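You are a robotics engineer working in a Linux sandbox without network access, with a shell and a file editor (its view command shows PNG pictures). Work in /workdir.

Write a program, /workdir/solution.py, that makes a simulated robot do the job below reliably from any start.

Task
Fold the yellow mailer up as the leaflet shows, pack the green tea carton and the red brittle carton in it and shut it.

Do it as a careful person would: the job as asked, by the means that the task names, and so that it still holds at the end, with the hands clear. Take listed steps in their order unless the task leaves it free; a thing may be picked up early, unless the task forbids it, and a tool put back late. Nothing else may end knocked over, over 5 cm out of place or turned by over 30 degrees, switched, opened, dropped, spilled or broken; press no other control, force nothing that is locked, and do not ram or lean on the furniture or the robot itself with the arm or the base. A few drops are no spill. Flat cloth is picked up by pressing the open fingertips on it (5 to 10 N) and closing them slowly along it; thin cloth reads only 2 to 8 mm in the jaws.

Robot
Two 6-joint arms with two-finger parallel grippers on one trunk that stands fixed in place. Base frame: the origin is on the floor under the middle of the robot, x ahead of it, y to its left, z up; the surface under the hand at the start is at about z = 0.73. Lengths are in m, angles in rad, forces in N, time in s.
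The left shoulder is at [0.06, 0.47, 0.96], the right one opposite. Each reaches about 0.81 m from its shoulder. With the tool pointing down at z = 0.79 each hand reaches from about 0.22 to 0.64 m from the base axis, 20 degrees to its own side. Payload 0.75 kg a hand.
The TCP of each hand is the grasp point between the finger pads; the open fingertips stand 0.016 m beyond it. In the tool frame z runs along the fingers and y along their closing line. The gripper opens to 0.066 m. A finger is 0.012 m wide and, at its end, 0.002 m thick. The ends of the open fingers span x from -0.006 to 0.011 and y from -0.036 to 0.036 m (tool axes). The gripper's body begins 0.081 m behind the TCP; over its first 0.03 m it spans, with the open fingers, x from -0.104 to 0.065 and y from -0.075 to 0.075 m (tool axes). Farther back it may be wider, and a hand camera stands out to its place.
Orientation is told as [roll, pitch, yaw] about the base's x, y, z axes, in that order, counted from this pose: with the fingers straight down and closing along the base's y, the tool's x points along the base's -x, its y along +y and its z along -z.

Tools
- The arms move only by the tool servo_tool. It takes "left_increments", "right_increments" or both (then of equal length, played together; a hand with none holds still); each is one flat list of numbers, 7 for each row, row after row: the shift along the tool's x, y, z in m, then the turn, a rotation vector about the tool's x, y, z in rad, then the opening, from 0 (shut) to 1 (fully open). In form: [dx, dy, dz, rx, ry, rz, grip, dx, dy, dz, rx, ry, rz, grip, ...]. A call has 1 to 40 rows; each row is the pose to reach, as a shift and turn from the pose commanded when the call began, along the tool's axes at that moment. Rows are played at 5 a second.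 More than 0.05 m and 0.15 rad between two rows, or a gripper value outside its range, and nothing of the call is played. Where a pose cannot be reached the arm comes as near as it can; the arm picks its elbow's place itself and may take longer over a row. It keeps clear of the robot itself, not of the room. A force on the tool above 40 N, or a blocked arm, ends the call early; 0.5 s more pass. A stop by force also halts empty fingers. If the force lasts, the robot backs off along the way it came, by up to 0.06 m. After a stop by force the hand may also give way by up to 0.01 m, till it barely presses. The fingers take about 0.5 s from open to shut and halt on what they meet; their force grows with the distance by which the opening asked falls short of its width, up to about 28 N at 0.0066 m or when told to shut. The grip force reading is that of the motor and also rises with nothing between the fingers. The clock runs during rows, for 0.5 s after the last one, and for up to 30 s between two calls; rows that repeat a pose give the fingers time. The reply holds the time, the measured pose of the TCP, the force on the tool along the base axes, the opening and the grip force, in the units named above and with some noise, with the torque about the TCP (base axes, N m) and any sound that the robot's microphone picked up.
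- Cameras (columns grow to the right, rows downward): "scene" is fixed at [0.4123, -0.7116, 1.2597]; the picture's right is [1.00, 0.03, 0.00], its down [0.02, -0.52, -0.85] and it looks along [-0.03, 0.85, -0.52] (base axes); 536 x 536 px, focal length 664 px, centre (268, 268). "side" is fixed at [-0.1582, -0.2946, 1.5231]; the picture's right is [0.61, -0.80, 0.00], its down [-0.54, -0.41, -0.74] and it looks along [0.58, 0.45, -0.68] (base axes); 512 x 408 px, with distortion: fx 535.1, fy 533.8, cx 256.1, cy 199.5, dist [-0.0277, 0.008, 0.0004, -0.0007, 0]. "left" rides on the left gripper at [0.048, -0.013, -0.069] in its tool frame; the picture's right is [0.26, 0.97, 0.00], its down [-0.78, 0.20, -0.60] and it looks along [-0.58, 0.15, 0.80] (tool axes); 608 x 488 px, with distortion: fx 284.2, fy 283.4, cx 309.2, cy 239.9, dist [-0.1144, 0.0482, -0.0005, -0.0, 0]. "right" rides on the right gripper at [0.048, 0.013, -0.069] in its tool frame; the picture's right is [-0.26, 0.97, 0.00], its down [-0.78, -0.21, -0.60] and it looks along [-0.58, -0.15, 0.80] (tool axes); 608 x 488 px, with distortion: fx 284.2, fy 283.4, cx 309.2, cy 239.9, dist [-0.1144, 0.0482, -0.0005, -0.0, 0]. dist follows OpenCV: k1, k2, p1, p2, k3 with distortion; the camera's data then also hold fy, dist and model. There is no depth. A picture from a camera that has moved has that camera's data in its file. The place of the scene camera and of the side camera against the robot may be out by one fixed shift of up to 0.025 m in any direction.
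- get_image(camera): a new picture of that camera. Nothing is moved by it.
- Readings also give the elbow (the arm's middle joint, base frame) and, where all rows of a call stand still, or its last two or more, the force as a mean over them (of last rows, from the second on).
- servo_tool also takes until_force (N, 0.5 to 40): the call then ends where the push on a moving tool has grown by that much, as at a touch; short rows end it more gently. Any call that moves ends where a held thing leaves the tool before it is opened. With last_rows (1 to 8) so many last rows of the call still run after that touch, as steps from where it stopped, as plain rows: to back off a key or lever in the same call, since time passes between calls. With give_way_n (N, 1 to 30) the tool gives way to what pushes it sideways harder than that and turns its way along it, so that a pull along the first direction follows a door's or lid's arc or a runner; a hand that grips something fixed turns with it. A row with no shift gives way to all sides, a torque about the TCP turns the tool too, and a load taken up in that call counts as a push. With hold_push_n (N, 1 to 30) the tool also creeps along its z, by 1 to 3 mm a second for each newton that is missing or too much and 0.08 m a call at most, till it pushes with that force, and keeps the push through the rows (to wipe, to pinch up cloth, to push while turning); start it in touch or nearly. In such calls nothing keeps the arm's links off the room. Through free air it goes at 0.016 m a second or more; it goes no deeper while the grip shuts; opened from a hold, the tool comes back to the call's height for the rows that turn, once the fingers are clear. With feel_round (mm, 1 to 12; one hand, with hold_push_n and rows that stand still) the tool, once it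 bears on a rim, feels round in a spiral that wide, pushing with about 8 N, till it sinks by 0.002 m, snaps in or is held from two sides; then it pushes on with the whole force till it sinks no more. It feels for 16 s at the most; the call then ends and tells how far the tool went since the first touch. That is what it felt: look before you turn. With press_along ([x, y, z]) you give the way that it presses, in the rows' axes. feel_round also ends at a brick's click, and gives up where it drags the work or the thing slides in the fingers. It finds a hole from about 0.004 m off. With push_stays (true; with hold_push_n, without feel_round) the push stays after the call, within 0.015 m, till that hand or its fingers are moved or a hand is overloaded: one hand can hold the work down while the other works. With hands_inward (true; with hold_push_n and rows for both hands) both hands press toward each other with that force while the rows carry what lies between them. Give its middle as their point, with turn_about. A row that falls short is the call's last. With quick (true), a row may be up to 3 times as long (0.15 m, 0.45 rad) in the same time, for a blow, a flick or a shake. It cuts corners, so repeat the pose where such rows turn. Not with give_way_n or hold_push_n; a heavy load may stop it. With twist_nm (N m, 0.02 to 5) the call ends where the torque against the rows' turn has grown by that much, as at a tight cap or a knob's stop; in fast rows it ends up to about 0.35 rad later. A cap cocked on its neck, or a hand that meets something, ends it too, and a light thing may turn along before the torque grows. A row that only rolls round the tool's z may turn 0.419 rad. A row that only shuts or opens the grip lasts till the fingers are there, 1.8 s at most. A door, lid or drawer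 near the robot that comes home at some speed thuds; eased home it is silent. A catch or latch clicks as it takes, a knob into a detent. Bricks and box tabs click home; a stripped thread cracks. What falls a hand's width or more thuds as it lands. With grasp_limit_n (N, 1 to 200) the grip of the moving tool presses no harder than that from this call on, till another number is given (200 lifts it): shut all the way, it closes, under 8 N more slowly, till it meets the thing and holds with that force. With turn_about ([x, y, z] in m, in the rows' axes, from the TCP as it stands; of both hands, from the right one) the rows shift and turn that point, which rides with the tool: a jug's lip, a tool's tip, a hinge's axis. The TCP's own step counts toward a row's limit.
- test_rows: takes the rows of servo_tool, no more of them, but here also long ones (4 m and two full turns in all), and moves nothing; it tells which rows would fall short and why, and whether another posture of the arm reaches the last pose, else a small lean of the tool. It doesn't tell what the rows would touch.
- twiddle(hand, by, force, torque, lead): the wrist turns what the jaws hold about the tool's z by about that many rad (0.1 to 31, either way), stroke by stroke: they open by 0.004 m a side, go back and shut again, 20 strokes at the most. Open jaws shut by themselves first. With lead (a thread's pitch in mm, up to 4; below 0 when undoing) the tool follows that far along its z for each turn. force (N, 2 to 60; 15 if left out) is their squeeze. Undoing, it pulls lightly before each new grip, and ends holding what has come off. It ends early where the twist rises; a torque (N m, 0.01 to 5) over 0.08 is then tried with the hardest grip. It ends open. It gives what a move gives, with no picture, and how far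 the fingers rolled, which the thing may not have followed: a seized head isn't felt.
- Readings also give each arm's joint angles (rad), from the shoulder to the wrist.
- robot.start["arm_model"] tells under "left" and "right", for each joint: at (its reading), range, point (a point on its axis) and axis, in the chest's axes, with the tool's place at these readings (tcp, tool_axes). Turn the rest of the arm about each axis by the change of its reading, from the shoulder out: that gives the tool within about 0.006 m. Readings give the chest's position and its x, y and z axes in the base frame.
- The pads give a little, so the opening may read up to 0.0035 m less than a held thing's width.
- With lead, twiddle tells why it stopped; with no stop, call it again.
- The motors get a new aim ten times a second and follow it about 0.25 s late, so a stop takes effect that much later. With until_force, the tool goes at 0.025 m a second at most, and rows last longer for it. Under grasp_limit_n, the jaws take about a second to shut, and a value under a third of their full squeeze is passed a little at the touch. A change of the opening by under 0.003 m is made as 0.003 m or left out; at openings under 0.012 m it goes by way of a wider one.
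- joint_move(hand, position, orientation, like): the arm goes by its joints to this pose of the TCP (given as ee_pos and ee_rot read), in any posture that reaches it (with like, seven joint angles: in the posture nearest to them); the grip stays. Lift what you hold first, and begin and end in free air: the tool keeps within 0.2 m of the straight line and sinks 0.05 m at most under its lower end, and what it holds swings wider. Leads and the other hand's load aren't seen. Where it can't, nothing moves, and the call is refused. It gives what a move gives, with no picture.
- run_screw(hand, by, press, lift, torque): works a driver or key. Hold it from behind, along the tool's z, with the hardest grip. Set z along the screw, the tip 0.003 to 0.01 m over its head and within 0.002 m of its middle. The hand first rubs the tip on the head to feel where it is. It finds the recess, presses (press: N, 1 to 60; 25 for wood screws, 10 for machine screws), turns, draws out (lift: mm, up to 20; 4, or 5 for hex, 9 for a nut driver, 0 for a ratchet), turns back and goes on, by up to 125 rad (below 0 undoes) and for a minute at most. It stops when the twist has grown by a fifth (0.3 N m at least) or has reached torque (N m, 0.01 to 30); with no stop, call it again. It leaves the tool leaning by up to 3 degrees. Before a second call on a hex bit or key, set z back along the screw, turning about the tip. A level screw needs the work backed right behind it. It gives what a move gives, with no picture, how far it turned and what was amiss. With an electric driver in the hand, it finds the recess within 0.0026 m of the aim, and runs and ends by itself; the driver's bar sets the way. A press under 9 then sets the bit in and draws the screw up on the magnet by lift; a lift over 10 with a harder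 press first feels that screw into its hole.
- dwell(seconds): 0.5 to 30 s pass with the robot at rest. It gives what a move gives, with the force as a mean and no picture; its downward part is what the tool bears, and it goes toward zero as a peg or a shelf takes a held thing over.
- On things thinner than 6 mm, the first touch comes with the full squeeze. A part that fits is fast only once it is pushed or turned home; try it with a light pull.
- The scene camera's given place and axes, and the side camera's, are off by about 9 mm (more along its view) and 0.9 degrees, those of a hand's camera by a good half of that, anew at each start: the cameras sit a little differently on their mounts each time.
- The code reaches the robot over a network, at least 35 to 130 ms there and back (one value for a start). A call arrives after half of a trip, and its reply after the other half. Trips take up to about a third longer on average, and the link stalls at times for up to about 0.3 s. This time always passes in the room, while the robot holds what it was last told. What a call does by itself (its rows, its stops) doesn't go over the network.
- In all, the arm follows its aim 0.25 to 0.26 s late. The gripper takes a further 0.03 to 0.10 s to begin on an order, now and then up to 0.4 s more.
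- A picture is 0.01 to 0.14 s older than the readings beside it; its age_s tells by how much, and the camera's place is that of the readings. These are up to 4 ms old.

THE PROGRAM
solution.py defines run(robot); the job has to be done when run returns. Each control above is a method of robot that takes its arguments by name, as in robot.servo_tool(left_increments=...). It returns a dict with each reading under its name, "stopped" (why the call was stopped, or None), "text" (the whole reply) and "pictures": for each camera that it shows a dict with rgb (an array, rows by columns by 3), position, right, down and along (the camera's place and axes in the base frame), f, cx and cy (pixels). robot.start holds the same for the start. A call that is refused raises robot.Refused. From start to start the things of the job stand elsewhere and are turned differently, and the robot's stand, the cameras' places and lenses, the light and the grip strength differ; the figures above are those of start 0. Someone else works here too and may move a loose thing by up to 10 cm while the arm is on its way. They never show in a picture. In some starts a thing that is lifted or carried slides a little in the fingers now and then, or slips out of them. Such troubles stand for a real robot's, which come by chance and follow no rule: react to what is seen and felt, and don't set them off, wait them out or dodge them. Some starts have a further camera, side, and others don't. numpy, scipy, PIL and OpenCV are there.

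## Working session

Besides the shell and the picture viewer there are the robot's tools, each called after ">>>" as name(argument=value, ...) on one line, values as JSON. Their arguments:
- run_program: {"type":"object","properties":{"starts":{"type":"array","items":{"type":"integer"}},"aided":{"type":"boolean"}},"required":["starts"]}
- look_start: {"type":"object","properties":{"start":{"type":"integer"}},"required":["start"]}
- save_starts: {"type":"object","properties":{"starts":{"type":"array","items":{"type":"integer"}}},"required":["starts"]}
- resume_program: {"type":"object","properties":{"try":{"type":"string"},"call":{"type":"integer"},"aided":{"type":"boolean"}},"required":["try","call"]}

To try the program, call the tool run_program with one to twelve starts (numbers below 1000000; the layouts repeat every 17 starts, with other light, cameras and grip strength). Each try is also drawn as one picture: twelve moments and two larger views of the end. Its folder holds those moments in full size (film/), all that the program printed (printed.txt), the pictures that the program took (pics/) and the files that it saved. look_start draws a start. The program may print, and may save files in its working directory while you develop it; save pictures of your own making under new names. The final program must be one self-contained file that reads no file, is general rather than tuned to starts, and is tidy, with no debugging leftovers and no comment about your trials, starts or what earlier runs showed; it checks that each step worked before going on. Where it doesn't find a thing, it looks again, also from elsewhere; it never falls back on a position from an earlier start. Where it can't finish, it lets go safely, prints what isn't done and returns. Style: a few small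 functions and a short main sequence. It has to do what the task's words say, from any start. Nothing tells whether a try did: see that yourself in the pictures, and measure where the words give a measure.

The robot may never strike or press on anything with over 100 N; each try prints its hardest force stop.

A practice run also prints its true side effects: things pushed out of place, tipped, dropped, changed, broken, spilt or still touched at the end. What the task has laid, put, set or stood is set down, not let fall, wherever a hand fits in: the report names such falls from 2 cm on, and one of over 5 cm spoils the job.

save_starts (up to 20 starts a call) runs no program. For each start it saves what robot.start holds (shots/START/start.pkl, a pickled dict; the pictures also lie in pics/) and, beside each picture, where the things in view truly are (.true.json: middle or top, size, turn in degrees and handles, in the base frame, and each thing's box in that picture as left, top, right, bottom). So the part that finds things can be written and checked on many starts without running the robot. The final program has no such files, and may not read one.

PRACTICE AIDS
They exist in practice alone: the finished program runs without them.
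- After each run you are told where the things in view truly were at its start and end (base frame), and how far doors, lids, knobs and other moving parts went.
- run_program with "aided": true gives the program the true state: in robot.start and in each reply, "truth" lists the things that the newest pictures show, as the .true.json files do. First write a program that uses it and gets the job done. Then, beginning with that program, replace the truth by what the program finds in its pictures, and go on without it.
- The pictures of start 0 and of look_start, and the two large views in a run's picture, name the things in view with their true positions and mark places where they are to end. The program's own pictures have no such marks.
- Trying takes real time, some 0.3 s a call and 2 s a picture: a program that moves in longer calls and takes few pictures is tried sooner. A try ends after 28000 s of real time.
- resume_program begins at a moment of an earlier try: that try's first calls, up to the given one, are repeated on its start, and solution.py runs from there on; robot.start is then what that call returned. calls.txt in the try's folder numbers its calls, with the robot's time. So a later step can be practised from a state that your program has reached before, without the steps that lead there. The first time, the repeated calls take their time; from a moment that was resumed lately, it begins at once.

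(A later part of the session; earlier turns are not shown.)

```bash
cd /workdir && ls && ls p && wc -l p/*.py && cat p/h_shut.py && cat p/x20.py
```

```text
__pycache__
an1.py
an2.py
an3.py
an4.py
an5.py
an6.py
an7.py
an8.py
clear.py
fits.pkl
flat.py
geo.py
last
lib.py
mk
mkp
mont.py
p
pics
rep.py
runs
shots
sim.py
solution.py
src
start0
t1.py
t2.py
t3.py
t4.py
t5.py
t6.py
t7.py
v
a_geom.py
b_arm.py
c_see.py
d_cell.py
dev.py
f_fold.py
g_pack.py
h_shut.py
x1.py
x10.py
x11.py
x12.py
x13.py
x14.py
x15.py
x16.py
x17.py
x18.py
x19.py
x2.py
x20.py
x3.py
x4.py
x5.py
x6.py
x7.py
x8.py
x9.py
  125 p/a_geom.py
  140 p/b_arm.py
  283 p/c_see.py
  143 p/d_cell.py
   87 p/dev.py
  260 p/f_fold.py
  101 p/g_pack.py
  108 p/h_shut.py
   24 p/x1.py
   22 p/x10.py
   21 p/x11.py
   35 p/x12.py
   52 p/x13.py
    7 p/x14.py
   28 p/x15.py
   17 p/x16.py
   29 p/x17.py
   26 p/x18.py
    2 p/x19.py
   17 p/x2.py
   12 p/x20.py
   22 p/x3.py
   31 p/x4.py
   20 p/x5.py
   36 p/x6.py
   32 p/x7.py
    7 p/x8.py
    9 p/x9.py
 1696 total


# ---------------------------------------------------------------- shutting

FRONT = 1


def behind_box(cell, x=0., y=0., **more):
    return key('right', cell.place, (61 + x, 45 + y, 48 + y / 3), -112, 56, -108, **more)


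def back_box(cell):
    """Keys that put the right fingers behind the box."""
    return [behind_box(cell, 25, 130, step=None), behind_box(cell, 14, 10, step=25), behind_box(cell, step=6)]


def leave_box(cell):
    return [behind_box(cell, 14, 10, step=8), behind_box(cell, 25, 130, step=25)]


def pinch_lid(cell, y, grip, step=12):
    """A key for the right hand, from the side, with the jaws across the upright lid."""
    return key('right', cell.place, swung('lid', (186, y, BOARD / 2), cell.angles), -90, 66, -90, grip, step=step)


def fold_tuck(cell, angle=118):
    """Pinches the tuck flap from the side and turns it about its crease."""
    def at(turn, grip=0., back=0., step=12):
        held = key('left', cell.frames(**{'tuck flap': turn})['tuck flap'], (265, 44, BOARD / 2), -96, 90, 0, grip, step=step)
        return held._replace(pose=held.pose @ pose((0, 0, -back / 1000)))
    now = cell.angles['tuck flap']
    cell.move(left=[at(now, 1, 70, None), at(now, 1, step=20)], right=[pinch_lid(cell, 175, 0.9, None), pinch_lid(cell, 64, 0.9, 20)]); say(cell, 'astride', 'right')
    shut = (0.6, 0.3, 0, 0, 0)
    cell.move(left=[at(now, grip) for grip in shut], right=[pinch_lid(cell, 64, grip) for grip in shut]); say(cell, 'pinched', 'left')
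    for part in np.array_split(np.linspace(now, angle, 12)[1:], SLICES):
        cell.move(left=[at(turn) for turn in part]); say(cell, 'twist', 'left')
    way = [at(angle)] * 8 + [at(turn) for turn in np.linspace(angle, angle / 2, 6)]
    cell.move(left=way + [at(angle / 2, grip) for grip in (0.3, 0.6, 0.6)] + [at(angle / 2, 0.6, 80, 25)]); say(cell, 'tuck free', 'left')
    cell.move(right=[pinch_lid(cell, 64, grip) for grip in (0.3, 0.7, 0.7)] + [pinch_lid(cell, 175, 0.7, 25)]); say(cell, 'lid free', 'right')


def crease_wings(cell, angle=80):
    """Pinches both wings and turns them forward at once, so that the box feels no net twist."""
    def at(side, turn, grip=0., back=0., step=12):
        tip = swung('left lid wing', (172, 120, BOARD / 2), {**cell.angles, 'left lid wing': turn})
        held = key(side, cell.place, tip, turn - 90, 24, -90, grip, step=step)
        return held._replace(pose=held.pose @ pose((0, 0, -back / 1000)))

    def both(keys):
        cell.move(**{side: [at(side, *one) for one in keys] for side in SIDES})
    both([(0, 0.9, 75, None), (0, 0.9, 0, 20)] + [(0, grip) for grip in (0.5, 0.2, 0, 0, 0)]); say(cell, 'pinched', 'left')
    for part in np.array_split(np.linspace(0, angle, 9)[1:], SLICES):
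        both([(turn,) for turn in part]); say(cell, 'twist', 'left')
    both([(angle,)] * 8 + [(turn,) for turn in np.linspace(angle, angle / 2, 5)] + [(angle / 2, grip) for grip in (0.3, 0.5, 0.5)] + [(angle / 2, 0.5, 60, 20)]); say(cell, 'creased', 'left')


def push_wings(cell, angle=100):
    """Pushes both wings in at once, with the fingers' upright backs on their tips."""
    def at(side, turn, shift=(0, 2, 0), step=10):
        tip = swung('left lid wing', (174, 135, 0), {**cell.angles, 'left lid wing': turn})
        return key(side, cell.place, tip + shift, -90, 22, 180, push=(0, -np.interp(turn, (60, 100), (0, 2)), 0), step=step)
    now = (cell.angles['left lid wing'] + cell.angles['right lid wing']) / 2
    way = [(now, (0, 45, 55), None), (now, (0, 20, 0), 20)] + [(turn,) for turn in np.linspace(now, angle, 9)] + [(angle,)] * 5
    cell.move(**{side: [at(side, *one) for one in way] for side in SIDES}); say(cell, 'far', 'left')
    cell.move(**{side: [at(side, 50, (0, 10, 0), 14), at(side, 50, (0, 60, 30), 25)] for side in SIDES})


def lower_lid(cell, angle=99, low=62):
    """Holds each wing in with one finger and pushes the lid down with the other, until the wings are in the box."""
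    now = cell.angles['lid']

    def at(side, lid, turn, back=0., step=8):
        frame = cell.place @ about((0, -1, 0), lid + cell.angles['back wall'] - 90, swung('lid', (121.5, 0, BOARD / 2), cell.angles) * (1, 0, 1))
        tip = swung('left lid wing', (202, 112, -1), {'back wall': cell.angles['back wall'], 'lid': 90 - cell.angles['back wall'], 'left lid wing': turn})
        grip = np.interp(turn, (80, angle), (0.7, 0.55))
        held = key(side, frame, tip, -116, 68, -90, grip, push=(0, -np.interp(turn, (60, 100), (0, 3)) * (back == 0), 0), step=step)
        return held._replace(pose=held.pose @ pose((0, FRONT * SIDES[side] * (grip * OPENING / 2 + 0.001), -back / 1000)))

    def both(keys):
        cell.move(**{side: [at(side, *one) for one in keys] for side in SIDES})
    both([(now, 55, 60, None), (now, 55, 12, 20)]); say(cell, 'at wings', 'left')
    for part in np.array_split(np.linspace(58, angle, 7), 2):
        both([(now, turn) for turn in part]); say(cell, 'near', 'left'); say(cell, 'near', 'right')
    for part in np.array_split(np.linspace(now, low, 10), SLICES):
        both([(lid, angle) for lid in part]); say(cell, 'lowered', 'left')
    both([(low, angle)] * 15 + [(low, angle, 30), (low, angle, 90, 25)]); say(cell, 'wings free', 'left')


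def steer_tuck(cell, deepest=120):
    """Bends the tuck flap with a fingertip until its edge is behind the front wall, and draws it down there."""
    def at(lid, tuck, gap=0.5, step=7):
        tip = swung('tuck flap', (272, -35, -gap), {**cell.angles, 'lid': lid, 'tuck flap': tuck})
        push = (np.interp(tuck, (70, 115), (0, 3)) * (gap < 5), 0, 0)
        return key('left', cell.place, tip, 0, np.interp(lid + tuck, (115, 170), (10, 28)), 0, 1, 1, push, step)
    lid, tuck = cell.angles['lid'], cell.angles['tuck flap']
    cell.move(left=[key('left', cell.place, (-50, 110, 210), -50, 20, -90, 1, step=None), at(lid, tuck, 50, None), at(lid, tuck, 12, 20)], right=back_box(cell)); say(cell, 'backed', 'right')
    for part in np.array_split(np.linspace(0, 1, 10), SLICES):
        cell.move(left=[at(lid + share * (50 - lid), tuck + share * (deepest - tuck)) for share in part]); say(cell, 'bent', 'left')
    cell.move(left=[at(60, deepest), at(67, deepest - 4)]); say(cell, 'in', 'left'); say(cell, 'in', 'right')
    cell.move(left=[at(67, 100, 10, 5), shifted(cell, 'left', (-40, 0, 70))]); say(cell, 'off', 'left')


def press_lid(cell):
    def at(lid, gap=3., **more):
        return key('left', cell.place, swung('lid', (212, 5, -gap), {**cell.angles, 'lid': lid}), 0, 20, 0, **{'step': 8, **more})
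    cell.move(left=[at(60, 25, step=25), at(66), at(74), at(82), at(90)], right=leave_box(cell)); say(cell, 'down', 'left')
    cell.move(left=[at(90, push=-UP * 8)] * 30); say(cell, 'pressed', 'left')
    cell.move(left=[at(90), at(90, 15, step=4), at(90, 90, step=25)]); say(cell, 'off', 'left')
SLICES = 3
def angles_true(cell): use_truth(cell, False)
def s_tuck(cell):
    fold_tuck(cell); H(); expect(cell, TF=58); survey(cell, 'left'); keep(cell, 'tuck')
def s_crease_wings(cell):
    crease_wings(cell); H(); expect(cell, LLW=40, RLW=40); survey(cell, 'left'); keep(cell, 'creased')
def s_close(cell):
    push_wings(cell); H(); lower_lid(cell); H(); expect(cell, LLW=88, RLW=88, lid=52); survey(cell, 'left'); keep(cell, 'wings')
    if min(cell.robot.known['yellow mailer %s lid wing' % s]['now'] for s in SIDES) < 75: return
    steer_tuck(cell); H(); keep(cell, 'steered'); press_lid(cell); H(); cell.robot.dwell(seconds=5); peek(cell, 'scene', 'side', 'left', 'right')
def run(robot):
    quiet(); s_close(back(robot, '/workdir/runs/045_start9/creased.state'))
```

```bash
cd /workdir && cat p/a_geom.py p/b_arm.py
```

```text
"""Folds the yellow mailer, packs the two cartons in it and shuts it.

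The mailer's frame has its origin under the middle of the floor panel, x toward the lid and y to
the left. Places on the mailer are given in mm and degrees for its left half and mirrored for the right.
"""
import re
from collections import namedtuple
from contextlib import suppress
from itertools import product

import cv2
import numpy as np
from scipy.optimize import least_squares
from scipy.spatial.transform import Rotation

TABLE = 0.73
BOARD = 2.6
OPENING = 0.066
SIDES = {'left': 1, 'right': -1}
OTHER = {'left': 'right', 'right': 'left'}


class Trouble(Exception):
    """A step did not work out."""


# ---------------------------------------------------------------- geometry

def exp(vector):
    return cv2.Rodrigues(np.asarray(vector, float))[0]


def log(matrix):
    return Rotation.from_matrix(matrix).as_rotvec()


def pose(place=(0, 0, 0), turn=np.eye(3)):
    result = np.eye(4)
    result[:3, :3], result[:3, 3] = turn, place
    return result


def inv(frame):
    return pose(-frame[:3, :3].T @ frame[:3, 3], frame[:3, :3].T)


def apply(frame, points):
    return np.asarray(points) @ frame[:3, :3].T + frame[:3, 3]


def gap(a, b):
    """Shift and turn that lead from pose b to pose a."""
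    return np.r_[a[:3, 3] - b[:3, 3], log(a[:3, :3] @ b[:3, :3].T)]


def moved(frame, change):
    return pose(frame[:3, 3] + change[:3], exp(change[3:]) @ frame[:3, :3])


def unit(vectors):
    return vectors / (np.linalg.norm(vectors, axis=-1, keepdims=True) + 1e-12)


def about(axis, degrees, point=(0, 0, 0)):
    """The turn about an axis through a point (mm)."""
    turn, point = exp(np.radians(degrees) * np.asarray(axis)), np.asarray(point) / 1000
    return pose(point - turn @ point, turn)


def on_table(x, y, degrees):
    return pose([x, y, TABLE], exp([0, 0, np.radians(degrees)]))


def heading(frame):
    return np.degrees(np.arctan2(frame[1, 0], frame[0, 0]))


# ---------------------------------------------------------------- the mailer

Panel = namedtuple('Panel', 'parent hinge axis outline')


def both_halves(half):
    return half + [(x, -y) for x, y in reversed(half)]


def make_panels():
    panels = {
        'floor': Panel(None, None, None, both_halves([(-56.5, 93.2), (56.5, 93.2)])),
        'front wall': Panel('floor', (-56.5, 0), (0, 1, 0), both_halves(
            [(-110.5, 0.1), (-112, 5.3), (-115.8, 9.1), (-121, 10.5), (-121, 90), (-56.5, 90)])),
        'back wall': Panel('floor', (56.5, 0), (0, -1, 0), both_halves([(56.5, 90), (121.5, 90)])),
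        'lid': Panel('back wall', (121.5, 0), (0, -1, 0), both_halves([(121.5, 82), (231.4, 82)])),
        'tuck flap': Panel('lid', (231.4, 0), (0, -1, 0), both_halves(
            [(231.4, 77.5), (269, 77.5), (279.5, 74.7), (287.2, 67), (290, 56.5)]))}
    ear = [(60, 90), (60, 138), (63, 142), (104, 142), (117, 117), (119, 90)]
    inner = [(-53.8, 165), (-51, 228.4), (-40, 228.4), (-38.5, 231), (-21, 231), (-19.5, 228.4)]
    inner += [(-x, y) for x, y in reversed(inner)]
    for side, sign in SIDES.items():
        for name, parent, outline in (
                ('front ear', 'front wall', [(-x, y) for x, y in reversed(ear)]),
                ('back ear', 'back wall', ear),
                ('outer wall', 'floor', [(-57.5, 93.2), (-57.5, 158.3), (57.5, 158.3), (57.5, 93.2)]),
                ('wall top', side + ' outer wall', [(-53.8, 158.3), (-53.8, 165), (53.8, 165), (53.8, 158.3)]),
                ('inner wall', side + ' wall top', inner),
                ('lid wing', 'lid', [(124.6, 82), (127.5, 95), (134.6, 108), (147.8, 122), (170, 138),
                                     (205, 138), (224, 82)])):
            outline = [(x, sign * y) for x, y in outline][::sign]
            panels[f'{side} {name}'] = Panel(parent, (0, outline[0][1]), (sign, 0, 0), outline)
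    return panels


PANELS = make_panels()
CREASES = list(PANELS)[1:]


def panel_frames(place, angles):
    """For each panel, the frame that takes points of the flat blank to where they are now."""
    frames = {'floor': place}
    for name in CREASES:
        parent, hinge, axis, _ = PANELS[name]
        frames[name] = frames[parent] @ about(axis, angles.get(name, 0), (*hinge, BOARD / 2))
    return frames


# ---------------------------------------------------------------- the arms

JOINTS = [0, 1, 3, 4, 5, 6]
STIFFNESS = np.array([100, 265, 227, 40, 80, 20.])
PLAY = np.array([.006, .011, .007, .003, .002, .004])
SAG = np.array([0, -.007, .002, 0, 0, 0])
POINTING_DOWN = np.diag([-1., 1., -1.])

Key = namedtuple('Key', 'pose grip push step')


def camera_pose(picture):
    axes = np.array([picture['right'], picture['down'], picture['along']]).T
    return pose(picture['position'], Rotation.from_matrix(axes).as_matrix())


class Arm:
    """One arm's kinematics, its calibration and what it was last told."""

    def __init__(self, start, side):
        model, chest = start['arm_model'][side], np.array(start['chest position'])
        self.side = side
        self.home = np.array(model['at'])[JOINTS]
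        self.limits = np.array(model['range'])[JOINTS].T + [[0.02], [-0.02]]
        self.points = np.array(model['point'])[JOINTS] + chest
        self.axes = unit(np.array(model['axis'])[JOINTS])
        self.tool = pose(model['tcp'] + chest, Rotation.from_matrix(np.array(model['tool_axes']).T).as_matrix())
        self.offsets = np.zeros(6)
        self.grip = min(1., start[side + '_width'] / OPENING)
        self.read(start)
        self.restart()
        self.mount = inv(self.reading) @ camera_pose(start['pictures'][side])

    def read(self, reply):
        turn = Rotation.from_euler('xyz', reply[self.side + '_ee_rot']).as_matrix() @ POINTING_DOWN
        self.reading = pose(reply[self.side + '_ee_pos'], turn)
        self.joints = self.solve(self.reading, np.array(reply[self.side + '_joint angles'])[JOINTS], 0.1)[0]
        self.width = reply[self.side + '_width']

    def restart(self):
        """Takes the measured pose as the commanded one."""
        self.command, self.goal = self.reading, self.joints + self.offsets
        self.lead, self.push = np.zeros(6), np.zeros(3)

    def chain(self, joints):
        """The tool's pose and the Jacobian."""
        frame, points, axes = np.eye(4), [], []
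        for point, axis, angle in zip(self.points, self.axes, joints - self.home):
            points.append(apply(frame, point))
            axes.append(frame[:3, :3] @ axis)
            turn = exp(axis * angle)
            frame = frame @ pose(point - turn @ point, turn)
        frame = frame @ self.tool
        return frame, np.r_[np.cross(axes, frame[:3, 3] - points).T, np.transpose(axes)]

    def forward(self, joints):
        return self.chain(joints)[0]

    def solve(self, target, joints, slack=0.):
        """The joints for a pose, near the given ones, and whether they reach it."""
        for _ in range(50):
            frame, jacobian = self.chain(joints)
            miss = gap(target, frame)
            if np.abs(miss).max() < 1e-5:
                return joints, True
            change = np.linalg.solve(jacobian.T @ jacobian + 1e-5 * np.eye(6), jacobian.T @ miss)
            joints = joints + change * min(1, 0.3 / np.abs(change).max())
            joints = np.clip(joints, self.limits[0] - slack, self.limits[1] + slack)
        return joints, False

    def posture(self, target):
        """Joints for a pose with the wrist bent down, whatever the present ones are."""
        for swing, roll in product((0, SIDES[self.side] * 1.2), (0, 2, -2)):
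            joints, reached = self.solve(target, np.array([0.9, 0.5, 1.2, swing, 1.2, roll]))
            if reached and abs(joints[3]) < 2.2 and joints[4] > -0.3:
                return joints
        raise Trouble(f'the {self.side} hand cannot reach {target[:3, 3].round(3)}')

    def where(self):
        return self.forward(self.joints + self.offsets)

    def route(self, keys):
        """Rows (joints, grip, push) through the keys: straight, or by the joints for a key with no step."""
        rows, joints, grip, push = [], self.goal, self.grip, self.push
        for key in keys:
            begin = self.forward(joints)
            if key.step is None:
                way = [joints, self.posture(key.pose)]
            else:
                way, change = [joints], gap(key.pose, begin)
                sizes = np.linalg.norm([change[:3] / key.step, change[3:] / 0.12, (key.push - push) / 8], axis=1)
                count = max(1, int(np.ceil(sizes.max())))
                for part in np.outer(np.arange(1, count + 1) / count, change):
                    reached, found = self.solve(moved(begin, part), way[-1])
                    if not found:
                        raise Trouble(f'the {self.side} hand cannot reach {key.pose[:3, 3].round(3)}')
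                    way.append(reached)
            way = [row for a, b in zip(way, way[1:]) for row in self.between(a, b)]
            for part, row in zip(np.arange(1, len(way) + 1) / len(way), way):
                rows.append((row, grip + part * (key.grip - grip), push + part * (key.push - push)))
            joints, grip, push = rows[-1]
        return rows

    def between(self, a, b):
        """Evenly spaced joints from a to b, close enough for the rows' limits."""
        for count in range(max(1, int(np.abs(b - a).max() / 0.2)), 200):
            way = np.linspace(a, b, count + 1)
            poses = [self.forward(joints) for joints in way]
            steps = np.array([gap(p, q) for p, q in zip(poses, poses[1:])])
            if np.linalg.norm(steps[:, :3], axis=1).max() < 0.038 and np.linalg.norm(steps[:, 3:], axis=1).max() < 0.125:
                break
        return list(way[1:])

    def rejoin(self, rows):
        return [(joints, *rows[0][1:]) for joints in self.between(self.goal, rows[0][0])] + rows[1:]

    def increments(self, rows):
        """The rows as servo_tool takes them, led on for the joints' friction, their sag and the push."""
        numbers, origin = [], inv(self.command)
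        for joints, self.grip, self.push in rows:
            self.lead = np.clip(self.lead + 3 * (joints - self.goal), -PLAY, PLAY)
            self.goal = joints
            strain = self.chain(joints)[1][:3].T @ self.push / STIFFNESS
            self.command = self.forward(joints - self.offsets + self.lead + SAG + strain)
            step = origin @ self.command
            numbers += [*step[:3, 3], *log(step[:3, :3]), np.clip(self.grip, 0, 1)]
        return [float(number) for number in numbers]


def key(side, frame, tip, toward, lean, spin=0, grip=0., finger=0, push=(0, 0, 0), step=12):
    """A pose of the hand with a fingertip at a place (mm) in a frame; mirrored for the right side.

    The fingers point down, leaning toward an azimuth. With spin 0 or 180 the jaws lie in the plane of
    the lean, and finger is 1 for the lower tip, -1 for the upper one and 0 for the middle between them.
    """
    mirror = np.diag([1, SIDES[side], 1])
    turn = (about((0, 0, 1), toward - 90) @ about((1, 0, 0), lean))[:3, :3] @ POINTING_DOWN @ exp([0, 0, np.radians(spin)])
    point = np.array([0.003, -finger * np.cos(np.radians(spin)) * (grip * OPENING / 2 + 0.0005), 0.016])
    local = pose(mirror @ (np.array(tip) / 1000 - turn @ point), mirror @ turn @ mirror)
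    return Key(frame @ local, grip, frame[:3, :3] @ mirror @ push, step and step / 1000)
```

```bash
cd /workdir && cat p/c_see.py p/d_cell.py
```

```text
# ---------------------------------------------------------------- seeing the mailer

NAMES = list(PANELS)
Edges = namedtuple('Edges', 'panel points outward joins')
Fit = namedtuple('Fit', 'score share place angles cameras information')


def lineage(name):
    return lineage(PANELS[name].parent) + [name] if name else []


def sides_of(outline):
    """Start, end and outward normal of each side of an outline."""
    starts = np.array(outline, float)
    ends = np.roll(starts, -1, axis=0)
    turning = np.sign(np.sum(starts[:, 0] * ends[:, 1] - starts[:, 1] * ends[:, 0]))
    return starts, ends, unit(ends - starts)[:, ::-1] * (turning, -turning)


def make_edges(spacing=4):
    """Points along the panels' outlines and the floor's slots, with the panel that each is joined to."""
    slots = [[(a * 18, b * 84.3), (a * 41.3, b * 84.3), (a * 41.3, b * 89.2), (a * 18, b * 89.2)]
             for a in (1, -1) for b in (1, -1)]
    loops = [(index, panel.outline, 1) for index, panel in enumerate(PANELS.values())] + [(0, slot, -1) for slot in slots]
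    found = []
    for index, outline, sign in loops:
        for start, end, normal in zip(*sides_of(outline)):
            count = int(np.linalg.norm(end - start) / spacing)
            for point in start + np.outer((np.arange(count) + 0.5) / max(count, 1), end - start):
                beyond = [other for other, panel in enumerate(PANELS.values())
                          if cv2.pointPolygonTest(np.float32(panel.outline), tuple(point + 0.7 * normal), False) > 0]
                joins = -2 if sign < 0 else beyond[0] if beyond else -1
                found.append((index, np.r_[point, BOARD / 2] / 1000, np.r_[sign * normal, 0], joins))
    return Edges(*map(np.array, zip(*found)))


EDGES = make_edges()
HULLS = [sides_of(cv2.convexHull(np.float32(panel.outline))[:, 0] / 1000) for panel in PANELS.values()]
HANGS_ON = np.array([[crease in lineage(name) for crease in CREASES] for name in NAMES])


def first_hit(frames, eye, points):
    """Along the ray to each point: how far behind the point the first panel lies, and which it is."""
    parts = np.full((len(NAMES), len(points)), np.inf)
    for name, frame in frames.items():
        index = NAMES.index(name)
        starts, _, normals = HULLS[index]
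        origin, rays = apply(inv(frame), eye), (points - eye) @ frame[:3, :3]
        part = (BOARD / 2000 - origin[2]) / (rays[:, 2] + 1e-12)
        spots = origin[:2] + part[:, None] * rays[:, :2]
        inside = (spots @ normals.T < np.sum(starts * normals, axis=1)).all(axis=1) & (part > 0)
        parts[index, inside] = part[inside]
    behind = (parts.min(axis=0) - 1) * np.linalg.norm(points - eye, axis=1)
    return behind, np.where(np.isfinite(behind), parts.argmin(axis=0), -3)


def disc(radius):
    return cv2.getStructuringElement(cv2.MORPH_ELLIPSE, (2 * radius + 1, 2 * radius + 1))


class View:
    """A picture, what its pixels show, the pose of its camera and the doubt in that pose."""

    def __init__(self, picture, frame, doubt):
        self.frame, self.doubt = frame, np.repeat(doubt, 3)
        self.focal = np.array([picture['f'], picture.get('fy', picture['f'])])
        self.centre, self.distortion = np.array([picture['cx'], picture['cy']]), picture.get('dist', [0] * 5)
        rgb = np.float32(picture['rgb'])
        smooth = cv2.GaussianBlur(rgb, (0, 0), 1.2)
        self.red, self.green, self.blue = np.moveaxis(smooth / (smooth.sum(axis=2, keepdims=True) + 12), 2, 0)
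        self.yellow = (self.green - self.blue > 0.17) & (self.red > self.green - 0.06)
        grey = np.uint8((np.abs(self.red - self.blue) < 0.11) & (np.abs(self.red - self.green) < 0.1))
        self.hidden = cv2.dilate(cv2.morphologyEx(grey, cv2.MORPH_OPEN, disc(5)), disc(4)) > 0
        yellowness = cv2.GaussianBlur(rgb[..., 1] - rgb[..., 2], (0, 0), 0.8)
        weight = cv2.dilate(np.uint8(self.yellow), disc(2)) * ~self.hidden / (cv2.dilate(yellowness, disc(3)).clip(0) + 15)
        self.slopes = np.dstack([cv2.Sobel(yellowness, -1, *way) / 4 * weight for way in ((1, 0), (0, 1))])

    def project(self, points, frame=None):
        """Pixels of points in the base frame; far outside the picture for those not ahead of the camera."""
        local = apply(inv(self.frame if frame is None else frame), points)
        flat = local[..., :2] / np.maximum(local[..., 2:], 1e-4)
        square = np.sum(flat ** 2, axis=-1, keepdims=True).clip(0, 4)
        k1, k2, p1, p2, _ = self.distortion
        flat = flat * (1 + k1 * square + k2 * square ** 2 + 2 * flat.clip(-2, 2) @ [[p2], [p1]]) + square * [p2, p1]
        return (flat * self.focal + self.centre).clip(-9000, 9000)

    def sample(self, image, pixels, outside=0):
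        pixels = np.float32(pixels)
        return cv2.remap(np.float32(image) if image.dtype == bool else image, pixels.reshape(-1, *pixels.shape[-2:]),
                         None, cv2.INTER_LINEAR, borderValue=outside).reshape(*pixels.shape[:-1], *image.shape[2:])

    def outline(self, frames, camera):
        """The mailer's edges that the camera should show: panel, place, outward direction and more."""
        eye = camera[:3, 3]
        edges = Edges(*(column[np.isin(EDGES.panel, [NAMES.index(name) for name in frames])] for column in EDGES))
        every = np.array([frames.get(name, np.zeros((4, 4))) for name in NAMES])
        stack = every[edges.panel]
        points = np.einsum('nij,nj->ni', stack[:, :3, :3], edges.points) + stack[:, :3, 3]
        outward, faces = np.einsum('nij,nj->ni', stack[:, :3, :3], edges.outward), stack[:, :3, 2]
        rays, along = unit(points - eye), np.cross(faces, outward)
        across, facing = unit(np.cross(along, rays)), np.sum(faces * rays, axis=1)
        across *= np.sign(np.sum(across * outward, axis=1))[:, None]
        behind, met = first_hit(frames, eye, points + 0.0035 * across)
        crease = edges.joins >= 0
        shown = (first_hit(frames, eye, points - 0.0015 * outward)[0] > -0.002) & (np.abs(facing) > 0.1)
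        shown &= (edges.joins == -2) | (behind > 0.003)
        shown &= ~crease | (facing * np.sum(every[edges.joins, :3, 2] * rays, axis=1) < 0)
        points = points + BOARD / 2000 * np.where(crease[:, None], across, -np.sign(facing)[:, None] * faces)
        either = (met >= 0) & (edges.joins != -2) & (crease | (np.sum(outward * rays, axis=1) > -0.2))
        shown &= self.sample(self.hidden, self.project(points, camera), 1) < 0.1
        return [column[shown] for column in (edges.panel, points, across, along, either)]

    def match(self, frames, camera, reach):
        """Seeks each edge within reach (m) in the picture.

        Gives the panels, the points, how the pixel miss changes as a point moves, the miss, the pixels
        per metre, each edge's weight and how clearly it was found.
        """
        panels, points, across, along, either = self.outline(frames, camera)
        if not len(points):
            return panels, points, points, *np.zeros((4, 0))
        pixels = self.project(points, camera)
        change = np.stack([self.project(points + step, camera) - pixels for step in np.eye(3) * 1e-4], axis=2) / 1e-4
        tangent = np.einsum('nij,nj->ni', change, along)
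        normal = unit(tangent)[:, ::-1] * (1, -1)
        scale = np.einsum('ni,nij,nj->n', normal, change, across)
        normal, scale = normal * np.sign(scale)[:, None], np.abs(scale)
        window = np.clip(reach * scale, 1.5, 45)[:, None]
        steps = np.arange(-1.3 * window.max() - 1, 1.3 * window.max() + 1, 0.6)
        slopes = self.sample(self.slopes, pixels[:, None] + steps[:, None] * normal[:, None])
        drop = -np.sum(slopes * normal[:, None], axis=2)
        drop = np.where(either[:, None], np.abs(drop), drop.clip(0)) * (drop / (np.linalg.norm(slopes, axis=2) + 1e-6)) ** 6
        peaks = (drop >= np.roll(drop, 1, axis=1)) & (drop >= np.roll(drop, -1, axis=1))
        clear = peaks * np.clip((drop - 0.03) / np.where(either, 0.08, 0.2)[:, None], 0, 1) * np.exp(-(steps / window) ** 2)
        best, rows = (clear * (1 + drop)).argmax(axis=1).clip(1, len(steps) - 2), np.arange(len(points))
        before, peak, after = (drop[rows, best + side] for side in (-1, 0, 1))
        miss = steps[best] + 0.3 * np.clip((before - after) / np.minimum(before - 2 * peak + after, -1e-6), -1, 1)
        weight = np.minimum(1, np.linalg.norm(tangent, axis=1) * 0.004 / 6)
        return panels, points, np.einsum('ni,nij->nj', normal, change), miss, scale, weight, clear[rows, best]


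def rate(views, cameras, frames, reach):
    """How well the pictures bear out the mailer's edges, and the share of them that is found."""
    matches = [view.match(frames, camera, reach) for view, camera in zip(views, cameras)]
    found, sought = sum(match[5] @ match[6] for match in matches), sum(match[5].sum() for match in matches)
    return found - 0.3 * sought, found / (sought + 5)


def fit(views, place, angles, doubt, reaches, unknown=()):
    """Fits the mailer's place, its creases and the cameras' poses to the edges in the views.

    The doubt is that of the place (6 numbers) and of the creases; panels on unknown creases are left out.
    """
    spread = np.concatenate([doubt] + [view.doubt for view in views])
    state, first = np.zeros(len(spread)), len(doubt)

    def model():
        bent = {name: angles[name] + np.degrees(change) for name, change in zip(CREASES, state[6:])}
        frames = panel_frames(moved(place, state[:6]), bent)
        cameras = [moved(view.frame, change) for view, change in zip(views, state[first:].reshape(-1, 6))]
        return bent, frames, {name: frames[name] for name in NAMES if not set(lineage(name)) & set(unknown)}, cameras
    for reach in reaches:
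        _, frames, known, cameras = model()
        hinges = np.array([apply(frames[name], np.r_[PANELS[name].hinge, BOARD / 2] / 1000) for name in CREASES])
        axes = np.array([frames[name][:3, :3] @ PANELS[name].axis for name in CREASES])
        blocks = []
        for index, (view, camera) in enumerate(zip(views, cameras)):
            panels, points, sense, miss, scale, weight, clear = view.match(known, camera, reach)
            rows = np.zeros((len(points), len(state)))
            rows[:, :6] = np.c_[sense, np.cross(points - frames['floor'][:3, 3], sense)]
            rows[:, 6:first] = np.einsum('ni,nci->nc', sense, np.cross(axes, points[:, None] - hinges)) * HANGS_ON[panels]
            rows[:, first + 6 * index:][:, :6] = -np.c_[sense, np.cross(points - camera[:3, 3], sense)]
            noise = np.hypot(0.4, scale * reach / 4)
            blocks.append((rows / noise[:, None], miss / noise, weight * np.sqrt(clear) / 3))
        rows, misses, weights = (np.concatenate(column) for column in zip(*blocks))
        change = np.zeros(len(state))
        for _ in range(6):
            weighted = rows.T * weights / (1 + (misses - rows @ change) ** 2)
            information = weighted @ rows + np.diag(spread ** -2.)
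            change = np.linalg.solve(information, weighted @ misses - state / spread ** 2)
        state += change
    bent, frames, known, cameras = model()
    score, share = rate(views, cameras, known, 0.002)
    return Fit(score - np.sum((state / spread) ** 2) / 2, share, frames['floor'], bent, cameras, information)


def seek(views, angles):
    """The place on the table at which the mailer, folded as it is, covers the most yellow."""
    lattice = np.mgrid[-117:290:18, -225:226:18].reshape(2, -1).T
    points = []
    for name, frame in panel_frames(np.eye(4), angles).items():
        starts, _, normals = HULLS[NAMES.index(name)]
        inside = (lattice / 1000 @ normals.T < np.sum(starts * normals, axis=1)).all(axis=1)
        points += list(apply(frame, np.pad(lattice[inside] / 1000, ((0, 0), (0, 1)))))
    votes = [np.float32(2 * view.yellow - 1) * ~view.hidden for view in views]
    best = (0, 0.36, 0.14, 0)
    for shifts, turns in ((np.linspace(-0.18, 0.18, 19), np.arange(-90, 91, 10)), (np.linspace(-0.02, 0.02, 9), np.arange(-10, 11, 2))):
        spots = np.array([(best[1] + x, best[2] + y, 0) for x in shifts for y in shifts])
        found = []
        for degrees in best[3] + turns:
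            spread = spots[:, None] + apply(on_table(0, 0, degrees), points)
            cover = sum(view.sample(vote, view.project(spread)).mean(axis=1) for view, vote in zip(views, votes))
            found.append((cover.max(), *spots[cover.argmax(), :2], degrees))
        best = max(found)
    if best[0] < 0.1:
        raise Trouble('the mailer is not in sight')
    return on_table(*best[1:])


# ---------------------------------------------------------------- seeing the table and the cartons

GRID_STEP = 0.003
GRID = np.mgrid[0.1:0.85:GRID_STEP, -0.35:0.75:GRID_STEP].transpose(1, 2, 0)
Carton = namedtuple('Carton', 'name side size')
CARTONS = (Carton('red brittle carton', 'right', np.array([0.110, 0.042, 0.017])),
           Carton('green tea carton', 'left', np.array([0.105, 0.044, 0.019])))


def from_above(view, mask, height=0.):
    """A mask of the picture, laid out over the grid at a height above the table."""
    return view.sample(mask, view.project(np.dstack([GRID, np.full(GRID.shape[:2], TABLE + height)]))) > 0.5


def carton_mask(view, carton):
    if carton.name.startswith('red'):
        mask = view.red - 2 * view.green + view.blue > 0.24
    else:
        mask = (view.green - view.red > 0.13) & (view.green > view.blue - 0.02)
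    return cv2.morphologyEx(np.uint8(mask), cv2.MORPH_OPEN, disc(1))


def free_table(views, place):
    """The grid's cells that some view shows as bare table, or as covered by a carton or the blank alone."""
    free = np.zeros(GRID.shape[:2], np.uint8)
    for view in views:
        wood = ~view.hidden & ~view.yellow & (view.red - view.blue > 0.11) & (view.red - view.green > 0.04)
        free |= from_above(view, wood | (carton_mask(view, CARTONS[0]) | carton_mask(view, CARTONS[1])).astype(bool))
    for panel in PANELS.values():
        corners = apply(place, np.pad(np.array(panel.outline) / 1000, ((0, 0), (0, 1))))[:, :2]
        cv2.fillPoly(free, [np.int32((corners - GRID[0, 0]) / GRID_STEP)[:, ::-1]], 1)
    return cv2.morphologyEx(free, cv2.MORPH_CLOSE, disc(2))


def carton_corners(carton, place):
    return apply(place, np.mgrid[-0.5:1, -0.5:1, 0:2].reshape(3, -1).T * carton.size)


def fit_carton(view, carton, mask, place):
    """Fits the carton's silhouette to the patch of its colour. Gives the mean miss (m) and the place."""
    corners = view.project(carton_corners(carton, place))
    near = cv2.fillConvexPoly(np.zeros_like(mask), cv2.convexHull(np.int32(corners)), 1)
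    count, labels = cv2.connectedComponents(mask)
    pixels = np.argwhere(np.isin(labels, np.unique(labels[(near & mask) > 0])))[:, ::-1]
    if len(pixels) < 40:
        return np.inf, place
    ways = np.array([(np.cos(turn), np.sin(turn)) for turn in np.linspace(0, 2 * np.pi, 48, endpoint=False)])
    outermost = pixels[(pixels @ ways.T).argmax(axis=0)]
    cut_off = view.sample(view.hidden, outermost + 3 * ways, 1) > 0.5
    scale = view.focal[0] / np.linalg.norm(place[:3, 3] - view.frame[:3, 3])

    def misses(change):
        model = view.project(carton_corners(carton, moved(place, np.r_[change[:2], 0, 0, 0, change[2]])))
        miss = (np.sum(outermost * ways, axis=1) + 0.5 - (model @ ways.T).max(axis=0)) / scale
        return np.where(cut_off, miss.clip(0), miss)
    change = least_squares(misses, np.zeros(3), x_scale=(1, 1, 20), loss='soft_l1', f_scale=0.001).x
    miss = np.abs(misses(change)).mean() + 0.006 * cut_off.mean() + 0.7 / scale
    return miss, moved(place, np.r_[change[:2], 0, 0, 0, change[2]])


def find_carton(views, carton, height=0.):
    """The carton's place (the middle of its underside) if it lies flat at this height, else None."""
    found = [(0.008, None)]
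    for view in views:
        mask = carton_mask(view, carton)
        plan = cv2.morphologyEx(np.uint8(from_above(view, mask > 0, height + carton.size[2] / 2)), cv2.MORPH_CLOSE, disc(3))
        for contour in cv2.findContours(plan, cv2.RETR_EXTERNAL, cv2.CHAIN_APPROX_SIMPLE)[0]:
            middle, (width, length), degrees = cv2.minAreaRect(contour[..., ::-1].copy())
            if 0.06 < max(width, length) * GRID_STEP < 0.17 and 0.025 < min(width, length) * GRID_STEP < 0.1:
                start = on_table(*GRID[0, 0] + np.array(middle) * GRID_STEP, degrees + 90 * (length > width))
                found.append(fit_carton(view, carton, mask, pose((0, 0, height)) @ start))
    return min(found, key=lambda candidate: candidate[0])[1]


# ---------------------------------------------------------------- the cell

class Cell:
    """The robot and what is known of the mailer."""

    clicks = 0

    def __init__(self, robot):
        self.robot, self.reply = robot, robot.start
        self.arms = {side: Arm(robot.start, side) for side in SIDES}
        self.place, self.angles = None, dict.fromkeys(CREASES, 0.)
        self.fixed = {name: camera_pose(picture) for name, picture in robot.start['pictures'].items() if name not in SIDES}

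    def view(self, camera, doubt=(0.002, 0.005)):
        picture = self.robot.get_image(camera=camera)['pictures'][camera]
        frame = self.fixed[camera] if camera in self.fixed else self.arms[camera].where() @ self.arms[camera].mount
        return View(picture, frame, doubt)

    def frames(self, **changes):
        return panel_frames(self.place, {**self.angles, **changes})

    def move(self, carrying=False, options=None, **keys):
        """Takes one hand or both through their keys."""
        routes = {side: self.arms[side].route(way) for side, way in keys.items()}
        while any(routes.values()):
            count = min(40, max(map(len, routes.values())))
            rows = {side: (route + route[-1:] * count)[:count] for side, route in routes.items() if route}
            numbers = {side + '_increments': self.arms[side].increments(rows[side]) for side in rows}
            self.reply = self.robot.servo_tool(**numbers, **(options or {}))
            for arm in self.arms.values():
                arm.read(self.reply)
            self.clicks += self.reply['text'].count('click')
            stop = self.reply['stopped']
            if 'out of reach' in self.reply['text']: print('OUT OF REACH')
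            if stop:
                for arm in self.arms.values():
                    arm.restart()
                if carrying or 'left the tool' not in stop:
                    raise Trouble(stop)
                count = int(re.search(r'row (\d+)', self.reply['text']).group(1))
            routes = {side: routes[side][count:] for side in rows}
            if stop:
                routes = {side: self.arms[side].rejoin(route or rows[side][-1:]) for side, route in routes.items()}


# ---------------------------------------------------------------- calibration

FLAT = dict.fromkeys(CREASES, 0.)
RIGID = np.full(6 + len(CREASES), 1e-6)
NARROWING = (0.02, 0.014, 0.01, 0.006, 0.004, 0.0025, 0.0015, 0.0015)
CALIBRATION_POSES = (((0.02, 0.14, 0.19), -80, 25, 180), ((0, 0.13, 0.09), -90, 35, 115), ((0.04, 0.14, 0.08), -85, 45, -130),
                     ((-0.01, 0.15, 0.11), -140, 20, -155), ((0.06, 0.14, 0.07), -100, 62, -100), ((0.02, 0.15, 0.11), -75, 18, 140))
Sighting = namedtuple('Sighting', 'side joints camera weights')


def place_camera(view, place, search):
    """The pose of a view's camera in the frame of the flat blank, and the weights of its errors."""
    starts = [place] + ([seek([view], FLAT)] if search else [])
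    best = max((fit([view], start, FLAT, RIGID, NARROWING) for start in starts), key=lambda found: found.score)
    if best.score < 15 or best.share < 0.5:
        raise Trouble('the flat mailer is not seen clearly')
    spread = np.linalg.inv(best.information[-6:, -6:]) + np.diag(np.repeat([0.0004, 0.002], 3) ** 2)
    return inv(best.place) @ best.cameras[0], np.linalg.cholesky(np.linalg.inv(spread)).T


def adjust_arms(cell, sightings, mounts, place):
    """Finds the joint offsets, the camera mounts and the blank's place that explain the sightings."""
    spread = np.r_[np.tile([.015, .015, .015, .05, .04, .05, .004, .004, .009, .008, .008, .008], 2), .03, .03, .05]

    def misses(scaled):
        values = scaled * spread
        for (side, arm), own in zip(cell.arms.items(), values[:24].reshape(2, 12)):
            arm.offsets, arm.mount = own[:6], mounts[side] @ pose(own[6:9], exp(own[9:]))
        cell.place = moved(place, np.r_[values[24:26], 0, 0, 0, values[26]])
        return np.concatenate([scaled] + [
            weights @ gap(cell.arms[side].forward(joints + cell.arms[side].offsets) @ cell.arms[side].mount, cell.place @ camera)
            for side, joints, camera, weights in sightings])
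    before = {side: arm.offsets for side, arm in cell.arms.items()}
    left_over = misses(least_squares(misses, np.zeros(len(spread)), loss='soft_l1', f_scale=2).x)[len(spread):]
    for side, arm in cell.arms.items():
        arm.goal = arm.goal + arm.offsets - before[side]
    return np.sqrt(np.mean(left_over.reshape(-1, 6) ** 2, axis=1))


def calibrate(cell):
    """Looks at the flat blank from several poses to learn where the hands truly are. Gives the views."""
    mounts = {side: arm.mount for side, arm in cell.arms.items()}
    place = cell.place = seek([cell.view(camera) for camera in (*cell.fixed, *SIDES)], FLAT)
    middle = pose([np.clip(place[0, 3], 0.32, 0.36), np.clip(place[1, 3], 0.08, 0.13), TABLE])
    sightings, views = [], []
    for number, (tip, *posture) in enumerate(CALIBRATION_POSES):
        cell.move(**{side: [key(side, middle, np.array(tip) * 1000, *posture, grip=1, step=None)] for side in SIDES})
        for side, arm in cell.arms.items():
            view = cell.view(side, (0.012, 0.05) if number < 2 else (0.005, 0.02))
            try:
                sightings.append(Sighting(side, arm.joints, *place_camera(view, cell.place, number < 2)))
                views.append(view)
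            except Trouble:
                print('no sighting', number, side); continue
        misfit = adjust_arms(cell, sightings, mounts, place)
    print('misfit', misfit.round(1))
    for name in list(cell.fixed):
        try:
            cell.fixed[name] = cell.place @ place_camera(cell.view(name, (0.015, 0.015)), cell.place, True)[0]
        except Trouble:
            del cell.fixed[name]; print('dropped', name)
    for view, sighting in zip(views, sightings):
        view.frame = cell.place @ sighting.camera
    return views


# ---------------------------------------------------------------- keeping track of the mailer

def recognise(views, place, angles, loose):
    """Fits the mailer to the views; the loose creases may have any angle."""
    doubt = np.r_[0.02, 0.02, 0.0005, 0.003, 0.003, 0.1, np.radians([1 + min(5, abs(angles[name]) / 3) for name in CREASES])]
    found = fit(views, place, angles, doubt, NARROWING, loose)
    if found.share < 0.6:
        starts = [seek(views, angles)]
        found = max([found] + [fit(views, start, angles, doubt, NARROWING, loose) for start in starts], key=lambda one: one.score)
    if not loose:
        return found
    angles = dict(found.angles)
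    for number, crease in enumerate(loose):
        def support(degrees):
            frames = panel_frames(found.place, {**angles, crease: degrees})
            known = {name: frames[name] for name in NAMES if not set(lineage(name)) & set(loose[number + 1:])}
            return rate(views, found.cameras, known, 0.004)[0]
        angles[crease] = max(range(-12, 121, 4), key=support)
        doubt[6 + CREASES.index(crease)] = 0.1
    return fit(views, found.place, angles, doubt, NARROWING[3:])


def survey(cell, side, *loose):
    """Looks where the mailer is, as this side's hand sees it above all, and how its creases are bent."""
    views = [cell.view(side, (0.001, 0.004)), cell.view(OTHER[side], (0.0025, 0.006))]
    views += [cell.view(name, (0.003, 0.001)) for name in cell.fixed]
    found = recognise(views, cell.place, cell.angles, loose); logged(cell, views, loose, found)
    if found.score < 15:
        raise Trouble('the mailer is not seen clearly')
    cell.place, cell.angles = on_table(*found.place[:2, 3], heading(found.place)), found.angles
```

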